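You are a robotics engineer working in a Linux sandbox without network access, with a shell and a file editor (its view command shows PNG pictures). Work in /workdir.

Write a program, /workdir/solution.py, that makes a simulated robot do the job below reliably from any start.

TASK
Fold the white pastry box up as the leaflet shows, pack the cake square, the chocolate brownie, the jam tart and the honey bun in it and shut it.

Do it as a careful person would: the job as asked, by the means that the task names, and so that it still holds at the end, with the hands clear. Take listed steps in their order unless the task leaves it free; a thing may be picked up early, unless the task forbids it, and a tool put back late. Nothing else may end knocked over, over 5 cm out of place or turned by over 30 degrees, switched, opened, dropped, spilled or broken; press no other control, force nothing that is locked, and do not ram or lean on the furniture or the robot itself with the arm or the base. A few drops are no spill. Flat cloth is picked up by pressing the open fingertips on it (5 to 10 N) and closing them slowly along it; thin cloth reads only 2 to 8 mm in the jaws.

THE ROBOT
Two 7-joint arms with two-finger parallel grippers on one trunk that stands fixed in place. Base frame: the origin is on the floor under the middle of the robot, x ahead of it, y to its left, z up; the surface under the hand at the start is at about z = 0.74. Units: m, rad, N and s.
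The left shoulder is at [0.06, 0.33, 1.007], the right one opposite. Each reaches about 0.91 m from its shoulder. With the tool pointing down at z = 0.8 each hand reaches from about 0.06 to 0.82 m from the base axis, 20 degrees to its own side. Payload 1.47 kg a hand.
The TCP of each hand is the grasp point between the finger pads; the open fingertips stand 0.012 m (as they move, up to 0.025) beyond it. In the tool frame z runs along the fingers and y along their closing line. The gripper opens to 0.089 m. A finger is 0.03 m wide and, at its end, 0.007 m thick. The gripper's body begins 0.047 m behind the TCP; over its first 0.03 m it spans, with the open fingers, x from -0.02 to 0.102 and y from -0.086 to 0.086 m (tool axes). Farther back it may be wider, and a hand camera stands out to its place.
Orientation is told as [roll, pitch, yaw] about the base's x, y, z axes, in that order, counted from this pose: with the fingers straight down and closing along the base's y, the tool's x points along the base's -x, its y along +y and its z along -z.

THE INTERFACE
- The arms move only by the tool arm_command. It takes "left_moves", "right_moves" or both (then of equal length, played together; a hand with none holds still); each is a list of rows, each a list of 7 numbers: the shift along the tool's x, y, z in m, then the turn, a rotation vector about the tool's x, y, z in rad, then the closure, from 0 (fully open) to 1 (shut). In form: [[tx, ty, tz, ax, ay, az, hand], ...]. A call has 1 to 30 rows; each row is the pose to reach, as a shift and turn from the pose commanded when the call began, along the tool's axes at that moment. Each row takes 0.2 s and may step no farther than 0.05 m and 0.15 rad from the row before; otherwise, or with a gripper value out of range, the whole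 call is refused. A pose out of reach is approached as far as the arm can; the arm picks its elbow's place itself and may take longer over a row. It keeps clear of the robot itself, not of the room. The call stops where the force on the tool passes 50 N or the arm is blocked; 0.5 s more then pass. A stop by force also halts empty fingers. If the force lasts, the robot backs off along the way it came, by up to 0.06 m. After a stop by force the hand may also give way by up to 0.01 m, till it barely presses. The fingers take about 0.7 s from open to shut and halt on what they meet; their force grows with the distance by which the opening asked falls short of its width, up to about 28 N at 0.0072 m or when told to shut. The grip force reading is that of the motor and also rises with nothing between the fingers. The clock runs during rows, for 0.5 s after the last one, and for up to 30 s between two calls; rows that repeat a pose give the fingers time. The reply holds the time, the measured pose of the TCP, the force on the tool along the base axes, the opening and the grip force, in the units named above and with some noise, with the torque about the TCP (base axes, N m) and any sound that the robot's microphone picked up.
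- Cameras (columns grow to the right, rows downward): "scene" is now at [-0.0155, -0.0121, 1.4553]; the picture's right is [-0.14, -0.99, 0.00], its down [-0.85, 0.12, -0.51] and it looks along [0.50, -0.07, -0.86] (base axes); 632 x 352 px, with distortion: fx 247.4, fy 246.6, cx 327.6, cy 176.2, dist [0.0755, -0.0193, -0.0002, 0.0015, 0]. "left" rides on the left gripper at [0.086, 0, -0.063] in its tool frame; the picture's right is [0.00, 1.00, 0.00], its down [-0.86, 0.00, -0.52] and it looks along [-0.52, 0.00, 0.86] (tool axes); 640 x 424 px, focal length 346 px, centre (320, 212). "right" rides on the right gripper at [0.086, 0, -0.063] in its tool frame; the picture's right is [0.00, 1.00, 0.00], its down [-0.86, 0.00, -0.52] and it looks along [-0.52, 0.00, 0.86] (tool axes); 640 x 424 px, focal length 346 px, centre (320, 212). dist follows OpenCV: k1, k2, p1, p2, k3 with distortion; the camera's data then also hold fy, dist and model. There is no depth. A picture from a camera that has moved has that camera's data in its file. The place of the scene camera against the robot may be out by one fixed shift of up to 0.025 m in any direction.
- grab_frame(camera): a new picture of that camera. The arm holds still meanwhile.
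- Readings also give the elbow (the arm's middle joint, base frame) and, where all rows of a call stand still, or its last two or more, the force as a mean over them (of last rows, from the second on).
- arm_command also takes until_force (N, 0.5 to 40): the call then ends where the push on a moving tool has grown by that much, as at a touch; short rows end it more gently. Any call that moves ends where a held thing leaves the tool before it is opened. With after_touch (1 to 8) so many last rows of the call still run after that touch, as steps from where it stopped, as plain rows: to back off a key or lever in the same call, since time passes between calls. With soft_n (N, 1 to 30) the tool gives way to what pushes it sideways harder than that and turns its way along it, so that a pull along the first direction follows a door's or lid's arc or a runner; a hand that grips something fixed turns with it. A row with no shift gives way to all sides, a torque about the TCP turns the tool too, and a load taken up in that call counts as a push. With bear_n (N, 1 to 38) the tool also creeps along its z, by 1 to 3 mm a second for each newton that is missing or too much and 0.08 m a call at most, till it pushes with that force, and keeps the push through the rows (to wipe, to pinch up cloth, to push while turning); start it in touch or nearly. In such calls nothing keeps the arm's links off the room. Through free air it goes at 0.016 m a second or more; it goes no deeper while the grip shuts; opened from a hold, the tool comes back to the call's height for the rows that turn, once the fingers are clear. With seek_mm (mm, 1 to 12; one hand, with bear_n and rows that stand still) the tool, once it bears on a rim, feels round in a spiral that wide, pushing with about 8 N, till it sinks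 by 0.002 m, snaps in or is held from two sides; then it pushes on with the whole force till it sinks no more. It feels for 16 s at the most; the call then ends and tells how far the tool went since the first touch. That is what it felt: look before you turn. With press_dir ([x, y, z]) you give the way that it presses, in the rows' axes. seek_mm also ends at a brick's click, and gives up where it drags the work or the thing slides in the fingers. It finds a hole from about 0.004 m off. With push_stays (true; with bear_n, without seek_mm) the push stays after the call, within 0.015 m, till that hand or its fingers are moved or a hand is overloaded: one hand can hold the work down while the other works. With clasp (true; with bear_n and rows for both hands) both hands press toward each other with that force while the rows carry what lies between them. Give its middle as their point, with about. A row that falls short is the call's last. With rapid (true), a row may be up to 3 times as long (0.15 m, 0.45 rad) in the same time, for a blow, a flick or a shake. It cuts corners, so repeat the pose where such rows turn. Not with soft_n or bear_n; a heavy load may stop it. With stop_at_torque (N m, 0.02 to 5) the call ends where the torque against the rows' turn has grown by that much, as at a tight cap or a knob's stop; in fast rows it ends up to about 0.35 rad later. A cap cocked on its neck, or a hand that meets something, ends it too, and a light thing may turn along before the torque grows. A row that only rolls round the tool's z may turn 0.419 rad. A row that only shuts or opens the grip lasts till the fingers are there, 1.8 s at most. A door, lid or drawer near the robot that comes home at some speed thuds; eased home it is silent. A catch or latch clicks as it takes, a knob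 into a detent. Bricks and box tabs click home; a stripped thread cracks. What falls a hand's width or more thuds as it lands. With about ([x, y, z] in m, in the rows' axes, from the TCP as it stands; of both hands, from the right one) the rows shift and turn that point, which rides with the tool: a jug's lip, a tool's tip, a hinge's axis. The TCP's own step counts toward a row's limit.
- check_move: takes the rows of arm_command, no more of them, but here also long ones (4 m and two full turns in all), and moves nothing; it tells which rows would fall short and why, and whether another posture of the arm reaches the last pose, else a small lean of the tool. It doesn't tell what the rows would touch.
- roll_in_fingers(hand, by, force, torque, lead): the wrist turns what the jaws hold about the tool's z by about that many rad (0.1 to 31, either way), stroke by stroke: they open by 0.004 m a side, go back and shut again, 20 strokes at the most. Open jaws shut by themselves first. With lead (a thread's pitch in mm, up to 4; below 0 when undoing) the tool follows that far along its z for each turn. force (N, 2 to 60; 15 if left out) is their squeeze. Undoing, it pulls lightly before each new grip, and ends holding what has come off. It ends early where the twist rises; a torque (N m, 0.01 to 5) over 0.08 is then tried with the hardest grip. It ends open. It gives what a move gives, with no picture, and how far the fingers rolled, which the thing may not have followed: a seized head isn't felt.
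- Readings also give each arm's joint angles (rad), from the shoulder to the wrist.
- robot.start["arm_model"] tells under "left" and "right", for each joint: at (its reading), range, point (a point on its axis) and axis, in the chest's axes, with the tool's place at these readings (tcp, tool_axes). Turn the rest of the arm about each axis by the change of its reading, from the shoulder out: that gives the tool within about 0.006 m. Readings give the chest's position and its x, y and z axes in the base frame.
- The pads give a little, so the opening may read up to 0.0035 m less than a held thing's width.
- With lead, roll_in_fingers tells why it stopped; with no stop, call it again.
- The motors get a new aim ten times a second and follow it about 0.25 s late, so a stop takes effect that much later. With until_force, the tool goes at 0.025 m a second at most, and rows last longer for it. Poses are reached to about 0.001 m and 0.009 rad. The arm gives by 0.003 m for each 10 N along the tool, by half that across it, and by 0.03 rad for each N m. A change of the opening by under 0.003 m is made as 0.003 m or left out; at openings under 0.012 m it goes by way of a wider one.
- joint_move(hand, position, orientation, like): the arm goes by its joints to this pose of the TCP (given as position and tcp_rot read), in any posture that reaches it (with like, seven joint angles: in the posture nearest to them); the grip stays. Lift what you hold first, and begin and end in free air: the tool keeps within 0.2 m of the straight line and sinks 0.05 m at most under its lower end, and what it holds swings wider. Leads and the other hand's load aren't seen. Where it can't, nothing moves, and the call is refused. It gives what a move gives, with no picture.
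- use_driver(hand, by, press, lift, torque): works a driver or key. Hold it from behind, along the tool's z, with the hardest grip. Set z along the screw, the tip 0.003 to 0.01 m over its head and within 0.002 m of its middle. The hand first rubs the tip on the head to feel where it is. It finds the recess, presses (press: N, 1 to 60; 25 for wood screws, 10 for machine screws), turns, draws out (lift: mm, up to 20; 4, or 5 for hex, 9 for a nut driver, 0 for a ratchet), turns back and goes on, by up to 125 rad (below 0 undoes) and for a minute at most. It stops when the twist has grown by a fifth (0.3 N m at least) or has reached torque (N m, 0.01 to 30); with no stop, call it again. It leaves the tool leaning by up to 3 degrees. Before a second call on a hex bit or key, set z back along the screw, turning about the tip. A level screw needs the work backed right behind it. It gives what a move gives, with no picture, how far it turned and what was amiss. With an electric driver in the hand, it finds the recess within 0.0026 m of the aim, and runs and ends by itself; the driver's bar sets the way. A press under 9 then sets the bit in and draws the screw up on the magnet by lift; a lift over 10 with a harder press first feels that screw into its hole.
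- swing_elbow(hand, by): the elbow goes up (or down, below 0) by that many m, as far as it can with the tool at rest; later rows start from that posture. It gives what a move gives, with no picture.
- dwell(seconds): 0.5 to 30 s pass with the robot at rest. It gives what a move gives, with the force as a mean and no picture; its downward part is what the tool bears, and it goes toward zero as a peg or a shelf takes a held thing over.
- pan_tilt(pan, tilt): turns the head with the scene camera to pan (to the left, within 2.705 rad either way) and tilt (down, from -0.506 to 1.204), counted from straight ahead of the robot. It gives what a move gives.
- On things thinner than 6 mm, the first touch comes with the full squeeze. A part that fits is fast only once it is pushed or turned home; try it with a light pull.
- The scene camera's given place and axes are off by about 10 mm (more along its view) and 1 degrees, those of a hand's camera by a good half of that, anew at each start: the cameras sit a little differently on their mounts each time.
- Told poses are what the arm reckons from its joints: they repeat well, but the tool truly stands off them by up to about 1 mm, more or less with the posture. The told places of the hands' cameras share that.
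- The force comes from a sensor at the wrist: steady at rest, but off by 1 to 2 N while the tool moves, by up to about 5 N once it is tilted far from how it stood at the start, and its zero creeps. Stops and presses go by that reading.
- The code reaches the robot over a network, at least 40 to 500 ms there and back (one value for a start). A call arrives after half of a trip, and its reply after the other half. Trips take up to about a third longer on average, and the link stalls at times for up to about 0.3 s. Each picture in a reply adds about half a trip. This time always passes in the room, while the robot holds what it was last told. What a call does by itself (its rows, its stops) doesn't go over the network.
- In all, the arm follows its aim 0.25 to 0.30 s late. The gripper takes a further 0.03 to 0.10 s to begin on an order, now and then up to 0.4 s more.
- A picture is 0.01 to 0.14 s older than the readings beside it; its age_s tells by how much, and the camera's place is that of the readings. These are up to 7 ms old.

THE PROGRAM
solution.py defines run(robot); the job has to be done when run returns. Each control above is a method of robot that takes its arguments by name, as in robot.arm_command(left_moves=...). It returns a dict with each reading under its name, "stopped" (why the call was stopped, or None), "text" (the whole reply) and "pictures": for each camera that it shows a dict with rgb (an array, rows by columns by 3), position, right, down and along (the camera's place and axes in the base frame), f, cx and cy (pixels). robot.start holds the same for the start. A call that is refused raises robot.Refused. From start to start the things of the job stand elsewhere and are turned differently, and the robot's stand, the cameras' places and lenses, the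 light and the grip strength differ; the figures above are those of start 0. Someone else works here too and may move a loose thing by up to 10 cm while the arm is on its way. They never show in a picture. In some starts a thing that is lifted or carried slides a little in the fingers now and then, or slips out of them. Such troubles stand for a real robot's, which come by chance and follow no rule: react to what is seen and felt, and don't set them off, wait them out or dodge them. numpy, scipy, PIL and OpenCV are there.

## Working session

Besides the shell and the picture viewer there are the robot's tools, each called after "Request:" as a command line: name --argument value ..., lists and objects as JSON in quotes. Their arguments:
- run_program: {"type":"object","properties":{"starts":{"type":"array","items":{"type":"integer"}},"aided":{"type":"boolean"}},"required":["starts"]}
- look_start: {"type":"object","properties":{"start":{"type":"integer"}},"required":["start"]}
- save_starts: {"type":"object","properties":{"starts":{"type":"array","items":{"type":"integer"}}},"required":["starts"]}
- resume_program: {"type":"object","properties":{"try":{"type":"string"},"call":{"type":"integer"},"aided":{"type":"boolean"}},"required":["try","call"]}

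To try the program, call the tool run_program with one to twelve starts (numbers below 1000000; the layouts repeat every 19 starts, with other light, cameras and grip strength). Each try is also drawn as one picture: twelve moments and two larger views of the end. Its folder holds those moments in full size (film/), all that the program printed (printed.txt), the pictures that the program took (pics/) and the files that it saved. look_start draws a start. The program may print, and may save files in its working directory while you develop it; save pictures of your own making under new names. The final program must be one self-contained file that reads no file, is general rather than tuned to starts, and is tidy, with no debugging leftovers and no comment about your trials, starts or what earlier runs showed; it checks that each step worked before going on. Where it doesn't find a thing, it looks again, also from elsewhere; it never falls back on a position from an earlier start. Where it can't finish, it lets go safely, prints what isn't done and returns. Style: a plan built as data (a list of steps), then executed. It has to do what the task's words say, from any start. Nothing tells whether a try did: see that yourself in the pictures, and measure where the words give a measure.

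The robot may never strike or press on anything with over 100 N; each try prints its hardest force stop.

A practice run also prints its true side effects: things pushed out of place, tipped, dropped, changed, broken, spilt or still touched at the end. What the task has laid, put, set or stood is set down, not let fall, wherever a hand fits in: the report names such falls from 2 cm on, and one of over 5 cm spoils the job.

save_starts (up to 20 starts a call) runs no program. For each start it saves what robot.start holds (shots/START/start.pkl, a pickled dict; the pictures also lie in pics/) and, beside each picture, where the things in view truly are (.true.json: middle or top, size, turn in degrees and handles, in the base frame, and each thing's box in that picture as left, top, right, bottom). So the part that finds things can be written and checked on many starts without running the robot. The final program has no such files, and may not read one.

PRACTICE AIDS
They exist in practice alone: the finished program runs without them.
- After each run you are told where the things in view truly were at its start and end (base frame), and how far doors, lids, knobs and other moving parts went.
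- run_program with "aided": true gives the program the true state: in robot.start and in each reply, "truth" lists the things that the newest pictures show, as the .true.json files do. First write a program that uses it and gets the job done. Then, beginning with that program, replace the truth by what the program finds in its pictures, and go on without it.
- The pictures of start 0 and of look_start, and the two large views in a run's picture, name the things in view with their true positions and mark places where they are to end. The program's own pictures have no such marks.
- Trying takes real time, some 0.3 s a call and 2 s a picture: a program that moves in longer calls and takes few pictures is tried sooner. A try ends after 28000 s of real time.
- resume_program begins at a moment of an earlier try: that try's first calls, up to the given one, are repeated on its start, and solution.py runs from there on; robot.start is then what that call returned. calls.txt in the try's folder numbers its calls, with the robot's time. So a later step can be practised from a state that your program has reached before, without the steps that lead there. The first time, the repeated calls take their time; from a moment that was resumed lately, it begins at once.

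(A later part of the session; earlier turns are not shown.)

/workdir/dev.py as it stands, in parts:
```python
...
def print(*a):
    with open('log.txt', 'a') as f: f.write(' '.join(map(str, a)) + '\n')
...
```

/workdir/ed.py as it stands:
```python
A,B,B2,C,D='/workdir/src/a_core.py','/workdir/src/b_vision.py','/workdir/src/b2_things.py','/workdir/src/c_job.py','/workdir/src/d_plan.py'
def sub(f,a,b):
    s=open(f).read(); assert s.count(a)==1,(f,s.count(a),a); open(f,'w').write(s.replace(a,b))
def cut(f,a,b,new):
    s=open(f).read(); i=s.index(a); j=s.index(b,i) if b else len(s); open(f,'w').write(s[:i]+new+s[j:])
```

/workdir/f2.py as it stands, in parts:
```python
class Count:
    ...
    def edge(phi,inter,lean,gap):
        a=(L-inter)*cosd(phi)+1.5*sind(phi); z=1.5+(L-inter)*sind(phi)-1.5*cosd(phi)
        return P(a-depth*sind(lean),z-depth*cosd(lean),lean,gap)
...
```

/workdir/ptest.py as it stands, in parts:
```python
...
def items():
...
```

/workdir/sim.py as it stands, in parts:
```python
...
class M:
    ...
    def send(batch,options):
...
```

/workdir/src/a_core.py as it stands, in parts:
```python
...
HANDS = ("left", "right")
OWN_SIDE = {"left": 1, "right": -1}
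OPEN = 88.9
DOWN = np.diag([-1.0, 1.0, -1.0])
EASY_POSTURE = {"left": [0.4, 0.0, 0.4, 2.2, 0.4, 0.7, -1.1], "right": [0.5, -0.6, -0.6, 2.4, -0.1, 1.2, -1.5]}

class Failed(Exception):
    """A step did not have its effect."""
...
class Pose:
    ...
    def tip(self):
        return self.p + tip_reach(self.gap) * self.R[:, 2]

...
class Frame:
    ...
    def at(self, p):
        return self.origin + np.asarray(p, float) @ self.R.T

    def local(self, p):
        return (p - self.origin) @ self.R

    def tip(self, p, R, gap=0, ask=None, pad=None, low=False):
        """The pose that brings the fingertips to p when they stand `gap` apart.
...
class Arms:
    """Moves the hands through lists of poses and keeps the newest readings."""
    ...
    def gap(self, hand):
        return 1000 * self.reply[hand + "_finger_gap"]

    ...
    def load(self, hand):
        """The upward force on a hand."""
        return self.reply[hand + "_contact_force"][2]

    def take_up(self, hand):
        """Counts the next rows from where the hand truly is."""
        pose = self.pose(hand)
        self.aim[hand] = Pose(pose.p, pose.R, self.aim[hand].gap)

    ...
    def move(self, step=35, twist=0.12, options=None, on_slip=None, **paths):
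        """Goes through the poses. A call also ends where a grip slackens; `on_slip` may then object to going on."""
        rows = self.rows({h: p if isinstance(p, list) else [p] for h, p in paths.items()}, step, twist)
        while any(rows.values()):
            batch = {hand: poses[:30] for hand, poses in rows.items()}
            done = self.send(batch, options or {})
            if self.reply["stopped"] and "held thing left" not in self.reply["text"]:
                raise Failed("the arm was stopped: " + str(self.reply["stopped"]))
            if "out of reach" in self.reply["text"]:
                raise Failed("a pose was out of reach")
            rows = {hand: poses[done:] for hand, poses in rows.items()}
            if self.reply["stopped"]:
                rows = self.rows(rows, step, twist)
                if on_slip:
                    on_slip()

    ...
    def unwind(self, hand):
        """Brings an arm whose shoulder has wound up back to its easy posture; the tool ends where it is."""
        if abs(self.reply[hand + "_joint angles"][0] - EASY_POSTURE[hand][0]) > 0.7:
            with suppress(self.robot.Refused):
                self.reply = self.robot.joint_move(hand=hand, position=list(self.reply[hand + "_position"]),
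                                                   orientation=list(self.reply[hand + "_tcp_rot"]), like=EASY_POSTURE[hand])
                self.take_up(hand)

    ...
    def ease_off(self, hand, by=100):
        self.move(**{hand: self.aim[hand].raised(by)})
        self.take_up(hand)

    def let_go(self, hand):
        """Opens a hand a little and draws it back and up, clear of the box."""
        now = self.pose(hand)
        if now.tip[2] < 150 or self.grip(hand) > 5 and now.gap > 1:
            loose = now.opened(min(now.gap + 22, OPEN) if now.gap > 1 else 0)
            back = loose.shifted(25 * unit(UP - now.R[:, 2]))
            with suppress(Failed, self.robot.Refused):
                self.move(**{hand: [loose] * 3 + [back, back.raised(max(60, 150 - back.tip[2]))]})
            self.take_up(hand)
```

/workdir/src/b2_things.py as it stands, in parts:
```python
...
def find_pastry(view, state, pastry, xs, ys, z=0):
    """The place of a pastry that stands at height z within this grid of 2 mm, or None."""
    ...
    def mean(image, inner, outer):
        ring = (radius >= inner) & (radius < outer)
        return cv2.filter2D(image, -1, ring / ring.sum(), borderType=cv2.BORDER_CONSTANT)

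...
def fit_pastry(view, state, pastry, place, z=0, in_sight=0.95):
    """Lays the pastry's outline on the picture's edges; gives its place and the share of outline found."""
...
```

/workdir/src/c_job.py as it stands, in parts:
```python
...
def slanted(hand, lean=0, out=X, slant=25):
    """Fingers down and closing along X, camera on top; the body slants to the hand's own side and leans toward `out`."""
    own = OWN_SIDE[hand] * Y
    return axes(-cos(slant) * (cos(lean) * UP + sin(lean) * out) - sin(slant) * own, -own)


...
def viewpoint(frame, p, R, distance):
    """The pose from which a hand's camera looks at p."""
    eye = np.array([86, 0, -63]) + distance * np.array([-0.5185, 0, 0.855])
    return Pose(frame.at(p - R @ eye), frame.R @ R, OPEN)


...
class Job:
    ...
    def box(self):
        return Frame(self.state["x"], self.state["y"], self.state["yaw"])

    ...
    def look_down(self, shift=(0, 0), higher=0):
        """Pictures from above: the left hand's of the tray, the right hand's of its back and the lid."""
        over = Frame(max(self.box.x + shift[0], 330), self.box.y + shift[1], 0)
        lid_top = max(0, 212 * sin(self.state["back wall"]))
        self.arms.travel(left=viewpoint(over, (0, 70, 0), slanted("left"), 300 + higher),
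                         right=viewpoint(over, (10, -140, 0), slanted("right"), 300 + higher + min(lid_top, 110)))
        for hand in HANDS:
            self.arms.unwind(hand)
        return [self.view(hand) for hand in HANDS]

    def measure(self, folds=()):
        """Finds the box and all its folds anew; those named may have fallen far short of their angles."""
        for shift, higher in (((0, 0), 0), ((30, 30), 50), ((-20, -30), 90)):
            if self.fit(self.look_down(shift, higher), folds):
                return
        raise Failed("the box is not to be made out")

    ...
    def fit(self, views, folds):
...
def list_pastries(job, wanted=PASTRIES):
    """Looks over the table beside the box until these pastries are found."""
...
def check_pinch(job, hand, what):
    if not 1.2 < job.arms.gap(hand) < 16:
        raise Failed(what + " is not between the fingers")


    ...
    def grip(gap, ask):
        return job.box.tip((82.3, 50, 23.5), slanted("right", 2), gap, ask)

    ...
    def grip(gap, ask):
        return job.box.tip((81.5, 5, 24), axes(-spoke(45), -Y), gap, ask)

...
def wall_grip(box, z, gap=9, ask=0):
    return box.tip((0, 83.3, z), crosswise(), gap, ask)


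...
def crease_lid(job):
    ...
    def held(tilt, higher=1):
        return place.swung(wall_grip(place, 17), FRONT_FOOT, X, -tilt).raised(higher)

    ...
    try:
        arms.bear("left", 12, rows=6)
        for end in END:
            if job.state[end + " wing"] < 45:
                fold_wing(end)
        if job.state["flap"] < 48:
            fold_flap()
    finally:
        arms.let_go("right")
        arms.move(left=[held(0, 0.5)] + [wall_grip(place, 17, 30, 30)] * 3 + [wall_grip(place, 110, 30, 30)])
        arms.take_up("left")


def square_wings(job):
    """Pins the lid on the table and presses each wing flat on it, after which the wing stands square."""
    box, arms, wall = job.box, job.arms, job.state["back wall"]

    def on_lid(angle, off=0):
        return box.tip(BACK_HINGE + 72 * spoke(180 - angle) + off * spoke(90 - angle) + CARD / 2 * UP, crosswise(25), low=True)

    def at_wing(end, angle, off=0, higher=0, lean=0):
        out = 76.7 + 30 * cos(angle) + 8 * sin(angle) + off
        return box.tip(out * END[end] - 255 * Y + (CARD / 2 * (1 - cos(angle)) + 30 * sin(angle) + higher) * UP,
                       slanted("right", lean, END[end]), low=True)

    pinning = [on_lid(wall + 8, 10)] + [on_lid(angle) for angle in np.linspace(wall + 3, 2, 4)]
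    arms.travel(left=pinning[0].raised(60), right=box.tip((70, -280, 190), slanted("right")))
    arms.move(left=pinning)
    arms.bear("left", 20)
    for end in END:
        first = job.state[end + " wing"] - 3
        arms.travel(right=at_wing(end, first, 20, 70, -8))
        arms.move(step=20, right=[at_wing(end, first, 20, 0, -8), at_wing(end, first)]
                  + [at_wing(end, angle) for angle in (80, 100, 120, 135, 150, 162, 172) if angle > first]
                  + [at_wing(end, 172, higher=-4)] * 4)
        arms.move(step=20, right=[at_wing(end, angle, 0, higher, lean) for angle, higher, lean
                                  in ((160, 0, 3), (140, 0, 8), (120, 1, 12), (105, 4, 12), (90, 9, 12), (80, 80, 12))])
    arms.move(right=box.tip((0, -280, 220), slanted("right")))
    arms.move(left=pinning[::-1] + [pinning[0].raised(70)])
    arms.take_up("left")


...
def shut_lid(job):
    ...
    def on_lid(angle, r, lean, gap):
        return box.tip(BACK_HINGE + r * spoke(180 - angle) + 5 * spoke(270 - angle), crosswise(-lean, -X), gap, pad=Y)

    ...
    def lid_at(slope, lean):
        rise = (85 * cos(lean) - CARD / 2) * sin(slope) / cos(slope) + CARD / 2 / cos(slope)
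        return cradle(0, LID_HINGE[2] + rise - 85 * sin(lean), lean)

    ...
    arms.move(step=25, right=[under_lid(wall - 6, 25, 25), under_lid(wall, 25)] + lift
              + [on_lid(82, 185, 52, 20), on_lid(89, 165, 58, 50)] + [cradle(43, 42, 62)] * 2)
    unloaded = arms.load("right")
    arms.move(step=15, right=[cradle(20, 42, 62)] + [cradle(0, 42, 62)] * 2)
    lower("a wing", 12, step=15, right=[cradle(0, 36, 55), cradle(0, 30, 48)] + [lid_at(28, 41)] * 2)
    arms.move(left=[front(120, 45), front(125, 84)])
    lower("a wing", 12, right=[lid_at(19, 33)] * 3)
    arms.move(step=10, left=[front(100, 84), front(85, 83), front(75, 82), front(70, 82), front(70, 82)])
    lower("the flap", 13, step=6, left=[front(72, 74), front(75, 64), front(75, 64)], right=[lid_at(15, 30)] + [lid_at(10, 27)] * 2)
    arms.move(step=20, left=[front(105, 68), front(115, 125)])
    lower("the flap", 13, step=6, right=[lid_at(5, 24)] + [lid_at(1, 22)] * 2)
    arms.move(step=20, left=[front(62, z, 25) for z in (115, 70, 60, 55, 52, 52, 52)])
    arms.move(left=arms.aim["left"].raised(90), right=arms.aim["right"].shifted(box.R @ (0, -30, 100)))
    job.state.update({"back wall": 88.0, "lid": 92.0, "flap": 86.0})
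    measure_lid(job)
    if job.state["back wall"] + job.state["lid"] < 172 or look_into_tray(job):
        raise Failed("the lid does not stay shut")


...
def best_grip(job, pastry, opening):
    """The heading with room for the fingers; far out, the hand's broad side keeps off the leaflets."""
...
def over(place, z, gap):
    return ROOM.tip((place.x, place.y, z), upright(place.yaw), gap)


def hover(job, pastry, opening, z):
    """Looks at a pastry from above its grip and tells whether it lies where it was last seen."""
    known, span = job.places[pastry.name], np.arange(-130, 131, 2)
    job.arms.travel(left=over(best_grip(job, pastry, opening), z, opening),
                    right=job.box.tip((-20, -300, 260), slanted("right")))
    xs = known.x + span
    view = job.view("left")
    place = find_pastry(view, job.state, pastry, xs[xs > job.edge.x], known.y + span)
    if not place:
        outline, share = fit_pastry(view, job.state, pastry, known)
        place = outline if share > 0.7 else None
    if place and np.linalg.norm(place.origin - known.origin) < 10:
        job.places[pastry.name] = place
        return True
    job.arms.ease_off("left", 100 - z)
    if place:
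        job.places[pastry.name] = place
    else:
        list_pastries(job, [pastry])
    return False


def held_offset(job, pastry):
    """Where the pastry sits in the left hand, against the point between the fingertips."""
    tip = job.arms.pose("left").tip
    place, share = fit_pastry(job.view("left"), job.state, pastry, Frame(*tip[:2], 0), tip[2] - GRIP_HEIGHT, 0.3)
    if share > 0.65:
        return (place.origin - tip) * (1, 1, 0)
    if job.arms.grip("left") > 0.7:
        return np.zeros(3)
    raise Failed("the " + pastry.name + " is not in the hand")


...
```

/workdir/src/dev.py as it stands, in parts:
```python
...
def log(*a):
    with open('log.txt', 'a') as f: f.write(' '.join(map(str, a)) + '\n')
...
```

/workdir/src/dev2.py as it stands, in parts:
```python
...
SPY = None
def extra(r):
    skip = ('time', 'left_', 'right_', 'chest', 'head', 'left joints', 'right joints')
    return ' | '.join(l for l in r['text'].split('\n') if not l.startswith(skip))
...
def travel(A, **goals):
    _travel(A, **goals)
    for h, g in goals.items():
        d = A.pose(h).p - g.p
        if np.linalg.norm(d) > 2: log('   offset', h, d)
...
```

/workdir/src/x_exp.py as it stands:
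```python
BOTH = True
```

```bash
cd /workdir && cat > e_.py <<'E'
from ed import *
sub(A,'''        """Brings an arm whose shoulder has wound up back to its easy posture; the tool ends where it is."""
        if abs(self.reply[hand + "_joint angles"][0] - EASY_POSTURE[hand][0]) > 0.7:
''','''        """Brings an arm whose shoulder or wrist has wound up back to its easy posture; the tool ends where it is."""
        wound = np.abs(np.subtract(self.reply[hand + "_joint angles"], EASY_POSTURE[hand]))
        if wound[0] > 0.7 or wound[4] > 1.0:
''')
sub(A,'''            done = self.send(batch, options or {})
''','''            pinching = [hand for hand in HANDS if self.gap(hand) > LEAST_PINCH
                        and all(pose.gap == 0 for pose in [self.aim[hand], *batch.get(hand, ())])]
            done = self.send(batch, options or {})
            if any(self.gap(hand) < LEAST_PINCH for hand in pinching):
                raise Failed("the card slipped out of the fingers")
''')
sub(A,'''OPEN = 88.9
''','''OPEN = 88.9
LEAST_PINCH = 1.2
''')
sub(C,"if not 1.2 < job.arms.gap(hand) < 16:","if not LEAST_PINCH < job.arms.gap(hand) < 16:")
open(A,'a').write('''
    def recover(self):
        """After a mishap, gets both hands clear and both arms into a posture from which they can go on."""
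        for hand in HANDS:
            self.let_go(hand)
        for hand in HANDS:
            self.unwind(hand)
''')
sub(D,'''            for hand in HANDS:
                job.arms.let_go(hand)
''','''            job.arms.recover()
''')
sub(C,'''            if self.fit(self.look_down(shift, higher), folds):
                return
''','''            with suppress(Failed, self.robot.Refused):
                if self.fit(self.look_down(shift, higher), folds):
                    return
            self.arms.recover()
''')
sub(C,'''        arms.let_go("right")
        arms.move(left=[held(0, 0.5)] + [wall_grip(place, 17, 30, 30)] * 3 + [wall_grip(place, 110, 30, 30)])
        arms.take_up("left")
''','''        arms.let_go("right")
        if arms.gap("left") > LEAST_PINCH:
            arms.move(left=[held(0, 0.5)] + [wall_grip(place, 17, 30, 30)] * 3 + [wall_grip(place, 110, 30, 30)])
''')
sub(C,'''        arms.move(step=20, right=[at_wing(end, angle, 0, higher, lean) for angle, higher, lean
                                  in ((160, 0, 3), (140, 0, 8), (120, 1, 12), (105, 4, 12), (90, 9, 12), (80, 80, 12))])
''','''        arms.move(step=20, right=[at_wing(end, angle, 0, higher, min(lean, room_to_lean)) for angle, higher, lean
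                                  in ((160, 0, 3), (140, 0, 8), (120, 1, 12), (105, 4, 12), (90, 9, 12), (80, 80, 12))])
''')
sub(C,'''    pinning = [on_lid(wall + 8, 10)]''','''    room_to_lean = np.interp(box.x, (345, 390), (3, 12))
    pinning = [on_lid(wall + 8, 10)]''')
sub(C,"right=[lid_at(15, 30)] + [lid_at(10, 27)] * 2)","right=[lid_at(14, 30)] + [lid_at(7.5, 25.5)] * 2)")
sub(C,"right=[lid_at(5, 24)] + [lid_at(1, 22)] * 2)","right=[lid_at(4, 24)] + [lid_at(1, 22)] * 2)")
cut(C,'''def hover(job, pastry, opening, z):''','''def held_offset''','''def behind_tray(job, pastry, pose):
    """Whether the tray hides a pastry from the camera of a hand at this pose."""
    eye, corners = pose.p + pose.R @ CAMERA, job.places[pastry.name].at(pastry.corners)
    at_rim = corners + (eye - corners) * (52 - corners[:, 2:]) / (eye[2] - corners[:, 2:])
    return (np.abs(job.box.local(at_rim)[:, :2]) < (86, 91)).all(axis=1).mean() > 0.1


def hover(job, pastry, opening, z):
    """Looks at a pastry from above its grip and tells whether it lies where it was last seen."""
    known, span = job.places[pastry.name], np.arange(-130, 131, 2)
    pose = over(best_grip(job, pastry, opening), z, opening)
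    if behind_tray(job, pastry, pose):
        list_pastries(job, [pastry])
        job.arms.travel(left=over(best_grip(job, pastry, opening), 90, opening))
        return np.linalg.norm(job.places[pastry.name].origin - known.origin) < 10
    job.arms.travel(left=pose, right=job.box.tip((-20, -300, 260), slanted("right")))
    xs = known.x + span
    view = job.view("left")
    place = find_pastry(view, job.state, pastry, xs[xs > job.edge.x], known.y + span)
    if not place:
        outline, share = fit_pastry(view, job.state, pastry, known)
        place = outline if share > 0.7 else None
    if place and np.linalg.norm(place.origin - known.origin) < 10:
        job.places[pastry.name] = place
        return True
    job.arms.ease_off("left", 100 - z)
    if place:
        job.places[pastry.name] = place
    else:
        list_pastries(job, [pastry])
    return False


''')
sub(C,'''    eye = np.array([86, 0, -63]) + distance''','''    eye = CAMERA + distance''')
sub(A,'''DOWN = np.diag''','''CAMERA = np.array([86.0, 0, -63])
DOWN = np.diag''')
E
python3 e_.py; grep -n "def list_pastries" -A18 src/c_job.py | head -3; OMP_NUM_THREADS=1 timeout 280 python3 sim.py 6 7 16 12 17 4 | cut -c1-400
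```

```text
132:def list_pastries(job, wanted=PASTRIES):
133-    """Looks over the table beside the box until these pastries are found."""
134-    missing = list(wanted)
## 6 edge 205 box 318,-4 work y -60 pack 345,-60 leaf 0.503 calls,rows [195, 1673]
   15.pack:10 leafl=3@1/3 
## 7 edge 305 box 520,-183 work y -283 pack 420,-213 leaf 0.653 calls,rows [195, 1684]
   
## 16 edge 205 box 382,-308 work y -285 pack 392,-214 leaf 0.540 calls,rows [195, 1682]
   
## 12 edge 305 box 462,-34 work y -60 pack 420,-60 leaf 0.622 calls,rows [195, 1681]
   
## 17 edge 205 box 383,-165 work y -175 pack 409,-160 leaf 0.551 calls,rows [195, 1678]
   
## 4 edge 205 box 393,-148 work y -153 pack 420,-153 leaf 0.564 calls,rows [195, 1681]
   
```

```bash
cd /workdir && cat > e_.py <<'E'
from ed import *
sub(A,'''            pinching = [hand for hand in HANDS if self.gap(hand) > LEAST_PINCH
                        and all(pose.gap == 0 for pose in [self.aim[hand], *batch.get(hand, ())])]
            done = self.send(batch, options or {})
            if any(self.gap(hand) < LEAST_PINCH for hand in pinching):
                raise Failed("the card slipped out of the fingers")
''','''            pinching = [hand for hand in HANDS if self.aim[hand].gap == 0 and self.gap(hand) > LEAST_PINCH and self.grip(hand) > 8]
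            done = self.send(batch, options or {})
            for hand in pinching:
                if self.gap(hand) < LEAST_PINCH and not any(pose.gap for pose in batch.get(hand, [])[:done + 1]):
                    raise Failed("the card slipped out of the fingers")
''')
E
python3 e_.py; cat >> src/dev2.py <<'E'
_unwind = Arms.unwind
def unwind(A, hand):
    q = np.array(A.reply[hand + '_joint angles']); n = SPY.n; _unwind(A, hand)
    if SPY.n > n: log('   unwind', hand, q.round(2).tolist(), '->', np.round(A.reply[hand + '_joint angles'], 2).tolist(), extra(A.reply)[:200])
Arms.unwind = unwind
E
./mk dev from=074_start36:3 cheat=0 exp=x_exp.py
```

```text
resume 074_start36 call 30
```

Request:
resume_program --try "074_start36" --call 30 --aided true

```text
start 36: the program ran to its end; ended at 610 s after 263 calls; force stops 0; side effects: none; picture: runs/075_start36/film.png
truly, at the start (base frame, m): white pastry box middle [0.383, -0.165, 0.741], turned -176.0 degrees; cake square middle [0.535, 0.1, 0.752], turned 143.0 degrees; white pastry box inside top [0.383, -0.167, 0.743], turned -176.0 degrees; chocolate brownie middle [0.423, 0.258, 0.751], turned 101.0 degrees; jam tart middle [0.279, 0.058, 0.75], turned 169.0 degrees; honey bun middle [0.369, 0.143, 0.752], turned 29.0 degrees; box leaflet middle [0.647, -0.187, 0.873], turned -85.0 degrees; white pastry box left back ear middle [0.496, -0.269, 0.741], turned to 0.0 degrees (shut 90.0, open 0.0); white pastry box left side middle [0.489, -0.158, 0.741], turned to 0.0 degrees (shut 90.0, open 0.0); white pastry box back wall middle [0.39, -0.276, 0.741], turned to -0.0 degrees (shut 90.0, open 0.0); white pastry box left lid wing middle [0.493, -0.379, 0.741], turned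 to 0.0 degrees (shut 90.0, open 0.0); white pastry box lid middle [0.397, -0.382, 0.741], turned to 0.0 degrees (shut 90.0, open 0.0); white pastry box left front ear middle [0.482, -0.046, 0.741], turned to -0.0 degrees (shut 90.0, open 0.0); white pastry box right back ear middle [0.285, -0.282, 0.741], turned to 0.0 degrees (shut 90.0, open 0.0); white pastry box front wall middle [0.376, -0.054, 0.741], turned to -0.0 degrees (shut 90.0, open 0.0); white pastry box right side middle [0.277, -0.172, 0.741], turned to 0.0 degrees (shut 90.0, open 0.0)
truly, at the end (base frame, m): white pastry box inside top [0.397, 0.0, 0.743], turned 180.0 degrees; white pastry box wall top middle [0.397, 0.086, 0.79], turned to 90.7 degrees (shut 90.0, open 0.0); white pastry box lid middle [0.397, -0.005, 0.789], turned to 93.4 degrees (shut 90.0, open 0.0); white pastry box lid flap middle [0.397, 0.077, 0.768], turned to 86.3 degrees (shut 90.0, open 0.0); white pastry box inner wall middle [0.397, 0.082, 0.766], turned to 88.5 degrees (shut 90.0, open 0.0); white pastry box front wall middle [0.397, 0.089, 0.766], turned to 89.4 degrees (shut 90.0, open 0.0); white pastry box right lid wing middle [0.32, -0.002, 0.77], turned to 91.0 degrees (shut 90.0, open 0.0); white pastry box left lid wing middle [0.474, -0.002, 0.77], turned to 91.2 degrees (shut 90.0, open 0.0); white pastry box right side middle [0.316, 0.002, 0.766], turned to 90.1 degrees (shut 90.0, open 0.0); white pastry box left side middle [0.479, 0.002, 0.766], turned to 90.3 degrees (shut 90.0, open 0.0); white pastry box back wall middle [0.397, -0.085, 0.766], turned to 87.5 degrees (shut 90.0, open 0.0); box leaflet middle [0.647, -0.187, 0.873], turned -85.0 degrees; t-shirt leaflet middle [0.689, 0.35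, 0.873], turned -90.0 degrees
truly, parts that move: white pastry box left back ear turns from 90 (shut) to 0 (open) degrees: 0 at the start, -16.1 to 172 on the way, 89.5 at the end; white pastry box left side turns from 90 (shut) to 0 (open) degrees: 0 at the start, 0 to 142.1 on the way, 90.3 at the end; white pastry box back wall turns from 90 (shut) to 0 (open) degrees: -0 at the start, -0 to 90.9 on the way, 87.5 at the end; white pastry box left lid wing turns from 90 (shut) to 0 (open) degrees: 0 at the start, 0 to 172 on the way, 91.2 at the end; white pastry box lid turns from 90 (shut) to 0 (open) degrees: 0 at the start, -2.2 to 93.4 on the way, 93.4 at the end; white pastry box left front ear turns from 90 (shut) to 0 (open) degrees: -0 at the start, -16.1 to 172 on the way, 89.6 at the end; white pastry box right back ear turns from 90 (shut) to 0 (open) degrees: 0 at the start, -5.5 to 172 on the way, 89.4 at the end; white pastry box front wall turns from 90 (shut) to 0 (open) degrees: -0 at the start, -0 to 94.1 on the way, 89.4 at the end
```

```bash
cd /workdir; ./lf 075; W=200 ./lg 075 3 | tail -9; grep -h unwind runs/075*/log.txt | cut -c1-200; W=150 ./lg 075 20 | sed -n 6,14p;  grep -c joint_move runs/075*/calls.txt
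```

```text
## 075_start36: 3@30 !a pose was out of reach 4@45 5@55 6@66 7@78 8@90 9@102 10@110 11@123 12@158 13@166 14@187 15@201 16@216 !the honey bun is not in the hand 17@239 18@253 19@267 20@274 end@293
   37 raise_near_s:21 L[-76,30,24]F[0,0,4]g3/17 R[90,-176,138]F[0,0,0]g0/16 ns=99 nbe=-6 bw=7 tilt=0 d[2,1]-0 
   38 raise_near_s:24 L[-63,30,17]F[0,0,4]g3/17 R[90,-176,138]F[0,0,0]g0/16 fs=28 ns=137 nfe=-4 bw=4 d[2,1]-0 
   39 raise_near_s:27 L[-97,30,100]F[0,0,0]g40/0 R[90,-176,138]F[0,0,0]g0/16 ns=74 nfe=-1 nbe=-2 d[2,1]-0 
   40 look_down:4 L[-29,72,160]F[-1,0,0]g73/0 R[42,-159,172]F[0,0,0]g60/0  d[2,1]-0 
   41 look_down:4 L[-4,78,183]F[0,0,0]g84/0 R[24,-154,189]F[0,0,0]g81/0  d[2,1]-0 left hand out of reach, approached as far as the arm can: row 11 (row 11: joint 5, 7 at its end (1 is at the shoulder)
  !! a pose was out of reach
   unwind left [0.99, 0.36, -0.0, 1.64, -3.04, -0.84, -3.08] -> [-0.26, -0.16, 1.25, 2.29, 0.39, 0.61, -0.14] 
   43 look_down:4 L[30,108,244]F[0,1,0]g89/0 R[39,-118,246]F[0,0,0]g89/0  d[2,1]-0 
  true bw=4 x=325 y=-180 yaw=0 | err 
   unwind left [0.99, 0.36, -0.0, 1.64, -3.04, -0.84, -3.08] -> [-0.26, -0.16, 1.25, 2.29, 0.39, 0.61, -0.14] 
   unwind left [-0.36, -0.22, 1.25, 2.28, 0.75, 0.71, -1.18] -> [0.48, -0.08, 0.45, 2.31, 0.51, 0.61, -1.01] 
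   unwind left [1.25, -0.06, -0.31, 2.33, 0.45, 0.55, -0.98] -> [0.54, -0.05, 0.39, 2.32, 0.51, 0.57, -1.02] 
   unwind right [1.27, -0.66, -0.8, 2.3, -0.1, 1.11, -1.0] -> [0.76, -0.47, -0.41, 2.29, 0.24, 1.13, -1.29] 
   279 lower:1 L[0,92,38]F[0,2,1]g0/16 R[-2,-57,56]F[0,-1,1]g85/0.5 lid=61 d[2,1]+0 
   280 shut_lid:35 L[0,125,84]F[0,1,1]g0/16 R[-1,-57,56]F[1,0,1]g85/0  d[2,1]+0 
   281 lower:1 L[0,125,84]F[0,1,1]g0/17 R[-2,-53,51]F[0,0,1]g85/0.6 lid=70 d[1,5]+0 
   282 shut_lid:37 L[0,70,81]F[0,4,1]g0/16 R[-2,-53,53]F[0,-1,3]g86/1.7 bw=85 lid=74 flap=110 d[1,5]+0 
   283 lower:1 L[-1,76,63]F[-1,4,-1]g0/16 R[-1,-50,46]F[0,0,6]g87/3.5 lid=82 flap=103 d[2,2]+0 
   284 shut_lid:39 L[0,114,125]F[-1,1,1]g0/16 R[-2,-51,43]F[1,-1,2]g86/0.7 lid=84 flap=92 d[1,3]+0 
   285 lower:1 L[0,115,125]F[-1,1,1]g0/16 R[-2,-50,36]F[0,0,1]g85/0.7 lid=92 flap=88 d[1,3]+0 
   286 shut_lid:41 L[0,62,52]F[0,1,1]g0/16 R[-2,-50,36]F[0,0,0]g84/0  d[1,3]+0 
   287 shut_lid:42 L[0,62,142]F[-1,1,1]g0/16 R[-1,-78,135]F[0,0,0]g84/0  d[1,3]+0 
4
```

```bash
cd /workdir; cat > t22.py <<'E'
import glob,pickle,numpy as np,re,sys
for d in sorted(glob.glob('/workdir/runs/0[5-9]*')):
    try: f=open(d+'/views.pkl','rb')
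    except OSError: continue
    last={}; out=[]
    while True:
        try: o=pickle.load(f)
        except Exception: break
        for k,v in o['truth'].items():
            if k in('honey bun','jam tart','cake square','chocolate brownie'):
                c=np.array(v['centre'])*1000
                if k in last and np.linalg.norm((c-last[k][0])[:2])>12 and not last[k][1] and c[2]<757 and not o['tag'].startswith(('held','tray')): out.append(f"{k[-4:]}@{o['n']}/{o['tag']} {np.linalg.norm((c-last[k][0])[:2]):.0f}")
                last[k]=(c,(k in last and last[k][1]) or c[2]>757 or o['tag']=='held'+k)
    prev=None; step=''
    for l in open(d+'/log.txt'):
        if l.startswith('=='): step=l.split()[1]
        if l.startswith('  seen'): prev=None
        m=re.search(r' d\[(-?\d+),(-?\d+)\]',l)
        if m:
            p=np.array([int(m[1]),int(m[2])])
            if prev is not None and np.linalg.norm(p-prev)>20 and step not in('3','10','13','19','9','12') and 'drag_to_edge:17' not in l and 'look_down' not in l: out.append(f'box@{l.split()[0]}/{step} {l.split()[1]} {p-prev}')
            prev=p
    if out: print(d.split('/')[-1],'; '.join(out)[:200])
E
python3 t22.py
```

```text
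053_start17 wnie@194/16 433; box@15/2 drag_to_edge:16 [-59 -13]
055_start6 box@12/1 list_pastrie:4 [16 19]Traceback (most recent call last):
  File "/workdir/t22.py", line 15, in <module>
    for l in open(d+'/log.txt'):
             ~~~~^^^^^^^^^^^^^^
FileNotFoundError: [Errno 2] No such file or directory: '/workdir/runs/056_start7/log.txt'
```

```bash
cd /workdir && ls && cat mk && wc -l src/*.py && ./mk final && wc solution.py
```

```text
__pycache__
dev.py
e_.py
ed.py
f2.py
f3.py
f4.py
geom.py
lay.py
lf
lg
lib.py
main.py
mk
mont
old
pics
pset.py
ptest.py
rect.py
runs
shots
sim.py
solution.py
src
start0
t1.py
t10.py
t11.py
t12.py
t13.py
t14.py
t15.py
t16.py
t17.py
t18.py
t19.py
t2.py
t20.py
t21.py
t22.py
t3.py
t4.py
t5.py
t6.py
t7.py
t8.py
t9.py
v
vt.py
#!/usr/bin/env python3
# mk [final] | mk dev [from=RUN:STEP] [to=N] [cheat=0/1]
import sys,glob,pickle,base64,py_compile
a=dict(x.split('=') for x in sys.argv[2:]); rd=lambda f:open('/workdir/src/'+f).read()
src=''.join(rd(f) for f in('a_core.py','b_vision.py','b2_things.py','c_job.py','d_plan.py'))
if sys.argv[1]=='dev':
    at,fr,saved=0,0,''
    if 'from' in a:
        run,step=a['from'].split(':'); d=glob.glob(f'/workdir/runs/{run}*')[0]
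        with open(d+'/jobs.pkl','rb') as f:
            while True:
                at,fr,j=pickle.load(f)
                if fr==int(step): break
        saved=base64.b64encode(pickle.dumps(j)).decode(); print('resume',d.split('/')[-1],'call',at)
    src+=rd('dev.py')+f"AT,FROM,TO,CHEAT,SAVED={at},{fr},{a.get('to',99)},{a.get('cheat',1)},'{saved}'\n"+rd('dev2.py')+(rd(a['exp']) if 'exp' in a else '')
open('/workdir/solution.py','w').write(src); py_compile.compile('/workdir/solution.py',doraise=True)
  278 src/a_core.py
  133 src/b2_things.py
  290 src/b_vision.py
  784 src/c_job.py
   71 src/d_plan.py
   35 src/dev.py
   76 src/dev2.py
   23 src/x_collect.py
   20 src/x_drag.py
    1 src/x_exp.py
   21 src/x_squeeze.py
 1732 total
 1556  9643 76033 solution.py
```

```bash
cd /workdir && cat src/a_core.py
```

```text
"""Folds the pastry box, packs the four pastries into it and shuts it.

Lengths are in mm, with z counted from the table top; angles are in degrees. In the box's own
frame X points away from the robot and Y from the lid toward the front wall.
"""
import re
from collections import namedtuple
from contextlib import suppress

import cv2
import numpy as np
from scipy.ndimage import rank_filter, uniform_filter1d
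from scipy.spatial.transform import Rotation

X, Y, UP = np.eye(3)
TABLE = 740.0 * UP
HANDS = ("left", "right")
OWN_SIDE = {"left": 1, "right": -1}
OPEN = 88.9
LEAST_PINCH = 1.2
CAMERA = np.array([86.0, 0, -63])
DOWN = np.diag([-1.0, 1.0, -1.0])
EASY_POSTURE = {"left": [0.4, 0.0, 0.4, 2.2, 0.4, 0.7, -1.1], "right": [0.5, -0.6, -0.6, 2.4, -0.1, 1.2, -1.5]}


class Failed(Exception):
    """A step did not have its effect."""


# ---------------------------------------------------------------------------------- geometry

def sin(deg):
    return np.sin(np.radians(deg))


def cos(deg):
    return np.cos(np.radians(deg))


def unit(v):
    return v / np.linalg.norm(v, axis=-1, keepdims=True)


def turn(axis, deg):
    return cv2.Rodrigues(np.radians(deg) * np.asarray(axis, float))[0]


def turn_between(a, b):
    return Rotation.from_matrix(a.T @ b).as_rotvec()


def axes(along, camera):
    """The tool's axes, from the way its fingers point and the side that its camera is on."""
    z = unit(along)
    x = unit(camera - (camera @ z) * z)
    return np.column_stack([x, np.cross(z, x), z])


def upright(yaw):
    return turn(UP, yaw) @ DOWN


COMPASS = np.array([(cos(a), sin(a), 0) for a in range(0, 360, 10)]).T


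def apart(a, b):
    """How far two convex point sets are apart, seen from above; below 0 if they overlap."""
    return ((a @ COMPASS).min(axis=0) - (b @ COMPASS).max(axis=0)).max()


def block(width, depth, height=0):
    """The corners of a block that is `width` along y and `depth` along x."""
    return np.array([(x * depth / 2, y * width / 2, z) for x in (-1, 1) for y in (-1, 1) for z in (0, height)])


def tip_reach(gap):
    """How far the fingertips stand beyond the TCP at this opening."""
    return np.sqrt(55.0 ** 2 - (35.5 - (OPEN - gap) / 2) ** 2) - 29.8


class Pose:
    """The TCP's place, the tool's axes and the opening asked of the jaws."""

    def __init__(self, p, R, gap):
        self.p, self.R, self.gap = np.array(p, float), R, gap

    @property
    def tip(self):
        return self.p + tip_reach(self.gap) * self.R[:, 2]

    def opened(self, gap):
        return Pose(self.p, self.R, gap)

    def shifted(self, by):
        return Pose(self.p + by, self.R, self.gap)

    def raised(self, by):
        return self.shifted(by * UP)

    def toward(self, other, t):
        R = self.R @ Rotation.from_rotvec(t * turn_between(self.R, other.R)).as_matrix()
        return Pose(self.p + t * (other.p - self.p), R, self.gap + t * (other.gap - self.gap))


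class Frame:
    """A place and a heading on the table."""

    def __init__(self, x, y, yaw):
        self.x, self.y, self.yaw = x, y, yaw
        self.origin, self.R = np.array([x, y, 0.0]), turn(UP, yaw)

    def at(self, p):
        return self.origin + np.asarray(p, float) @ self.R.T

    def local(self, p):
        return (p - self.origin) @ self.R

    def tip(self, p, R, gap=0, ask=None, pad=None, low=False):
        """The pose that brings the fingertips to p when they stand `gap` apart.

        With `pad` it is the tip of the finger on that side, with `low` the tips' lower corner.
        """
        point = np.array([0, 0, tip_reach(gap)])
        if pad is not None:
            point[1] = np.sign(R[:, 1] @ pad) * gap / 2
        if low:
            point[0] = -15 * np.clip(10 * R[2, 0], -1, 1)
        return Pose(self.at(p - R @ point), self.R @ R, gap if ask is None else ask)

    def swung(self, pose, pivot, axis, deg):
        R, centre = turn(self.R @ axis, deg), self.at(pivot)
        return Pose(centre + R @ (pose.p - centre), R @ pose.R, pose.gap)


ROOM = Frame(0, 0, 0)


# -------------------------------------------------------------------------------------- arms

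class Arms:
    """Moves the hands through lists of poses and keeps the newest readings."""

    def __init__(self, robot):
        self.robot, self.reply = robot, robot.start
        self.aim = {hand: self.pose(hand) for hand in HANDS}
        self.clicks = 0

    def pose(self, hand):
        R = Rotation.from_euler("xyz", self.reply[hand + "_tcp_rot"]).as_matrix() @ DOWN
        return Pose(1000 * np.array(self.reply[hand + "_position"]) - TABLE, R, self.gap(hand))

    def gap(self, hand):
        return 1000 * self.reply[hand + "_finger_gap"]

    def grip(self, hand):
        return self.reply[hand + "_gripper_force"]

    def load(self, hand):
        """The upward force on a hand."""
        return self.reply[hand + "_contact_force"][2]

    def take_up(self, hand):
        """Counts the next rows from where the hand truly is."""
        pose = self.pose(hand)
        self.aim[hand] = Pose(pose.p, pose.R, self.aim[hand].gap)

    def rows(self, paths, step, twist):
        """Cuts the paths, which run in step with each other, into rows of a legal length."""
        rows = {hand: [] for hand in paths}
        at = self.aim
        for i in range(max(map(len, paths.values()))):
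            to = {hand: path[min(i, len(path) - 1)] for hand, path in paths.items()}
            size = max(max(np.linalg.norm(to[hand].p - at[hand].p) / step,
                           np.linalg.norm(turn_between(at[hand].R, to[hand].R)) / twist) for hand in paths)
            count = max(1, int(np.ceil(size - 1e-6)))
            for hand in paths:
                rows[hand] += [at[hand].toward(to[hand], (k + 1) / count) for k in range(count)]
            at = to
        return rows

    def move(self, step=35, twist=0.12, options=None, on_slip=None, **paths):
        """Goes through the poses. A call also ends where a grip slackens; `on_slip` may then object to going on."""
        rows = self.rows({h: p if isinstance(p, list) else [p] for h, p in paths.items()}, step, twist)
        while any(rows.values()):
            batch = {hand: poses[:30] for hand, poses in rows.items()}
            pinching = [hand for hand in HANDS if self.aim[hand].gap == 0 and self.gap(hand) > LEAST_PINCH and self.grip(hand) > 8]
            done = self.send(batch, options or {})
            for hand in pinching:
                if self.gap(hand) < LEAST_PINCH and not any(pose.gap for pose in batch.get(hand, [])[:done + 1]):
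                    raise Failed("the card slipped out of the fingers")
            if self.reply["stopped"] and "held thing left" not in self.reply["text"]:
                raise Failed("the arm was stopped: " + str(self.reply["stopped"]))
            if "out of reach" in self.reply["text"]:
                raise Failed("a pose was out of reach")
            rows = {hand: poses[done:] for hand, poses in rows.items()}
            if self.reply["stopped"]:
                rows = self.rows(rows, step, twist)
                if on_slip:
                    on_slip()

    def send(self, batch, options):
        """Plays one call's rows and tells how many of them are done."""
        moves = {}
        for hand, poses in batch.items():
            aim = self.aim[hand]
            moves[hand + "_moves"] = [[*map(float, aim.R.T @ (q.p - aim.p) / 1000),
                                       *map(float, turn_between(aim.R, q.R)),
                                       float(np.clip(1 - q.gap / OPEN, 0, 1))] for q in poses]
        self.reply = self.robot.arm_command(**moves, **options)
        self.clicks += self.reply["text"].count("click")
        stop = re.search(r"stopped in row (\d+)", self.reply["text"])
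        for hand, poses in batch.items():
            done = int(stop.group(1)) - 1 if stop else len(poses)
            self.aim[hand] = poses[min(done, len(poses) - 1)]
            if self.reply["stopped"] or options or "out of reach" in self.reply["text"]:
                self.take_up(hand)
        return done

    def travel(self, **goals):
        """Goes through free air, turning each wrist the way that its range allows, and sheds what offset a push has left."""
        ways = {hand: self.wrist_way(hand, goal) for hand, goal in goals.items()}
        if max(map(len, ways.values())) > 1:
            ways = {hand: way if len(way) > 1 else [self.aim[hand].toward(way[0], t) for t in (1 / 3, 2 / 3, 1)]
                    for hand, way in ways.items()}
        self.move(step=45, twist=0.145, **ways)
        for hand in goals:
            if np.linalg.norm(self.pose(hand).p - self.aim[hand].p) > 2:
                self.take_up(hand)

    def wrist_way(self, hand, goal):
        def wrist(R):
            yaw = np.degrees(np.arctan2(-R[1, 0] - R[0, 1], R[1, 1] - R[0, 0]))
            return (OWN_SIDE[hand] * yaw + 45) % 360 - 45

        aim = self.aim[hand]
        first, last = wrist(aim.R), wrist(goal.R)
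        first += 360 * round((np.degrees(self.reply[hand + "_joint angles"][6]) + 180 - first) / 360)
        if abs(last - first) < 120:
            return [goal]
        return [Pose(aim.p + t * (goal.p - aim.p), upright(OWN_SIDE[hand] * (first + t * (last - first))),
                     aim.gap + t * (goal.gap - aim.gap)) for t in (1 / 3, 2 / 3)] + [goal]

    def unwind(self, hand):
        """Brings an arm whose shoulder or wrist has wound up back to its easy posture; the tool ends where it is."""
        wound = np.abs(np.subtract(self.reply[hand + "_joint angles"], EASY_POSTURE[hand]))
        if wound[0] > 0.7 or wound[4] > 1.0:
            with suppress(self.robot.Refused):
                self.reply = self.robot.joint_move(hand=hand, position=list(self.reply[hand + "_position"]),
                                                   orientation=list(self.reply[hand + "_tcp_rot"]), like=EASY_POSTURE[hand])
                self.take_up(hand)

    def bear(self, hand, force, rows=5, stays=True):
        """Presses straight down; with `stays` the push lasts while the other hand works."""
        aim = self.aim[hand]
        options = {"bear_n": force, "press_dir": [float(v) for v in aim.R.T @ -UP], "push_stays": stays}
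        self.move(options=options, **{hand: [aim] * rows})

    def ease_off(self, hand, by=100):
        self.move(**{hand: self.aim[hand].raised(by)})
        self.take_up(hand)

    def let_go(self, hand):
        """Opens a hand a little and draws it back and up, clear of the box."""
        now = self.pose(hand)
        if now.tip[2] < 150 or self.grip(hand) > 5 and now.gap > 1:
            loose = now.opened(min(now.gap + 22, OPEN) if now.gap > 1 else 0)
            back = loose.shifted(25 * unit(UP - now.R[:, 2]))
            with suppress(Failed, self.robot.Refused):
                self.move(**{hand: [loose] * 3 + [back, back.raised(max(60, 150 - back.tip[2]))]})
            self.take_up(hand)


    def recover(self):
        """After a mishap, gets both hands clear and both arms into a posture from which they can go on."""
        for hand in HANDS:
            self.let_go(hand)
        for hand in HANDS:
            self.unwind(hand)
```

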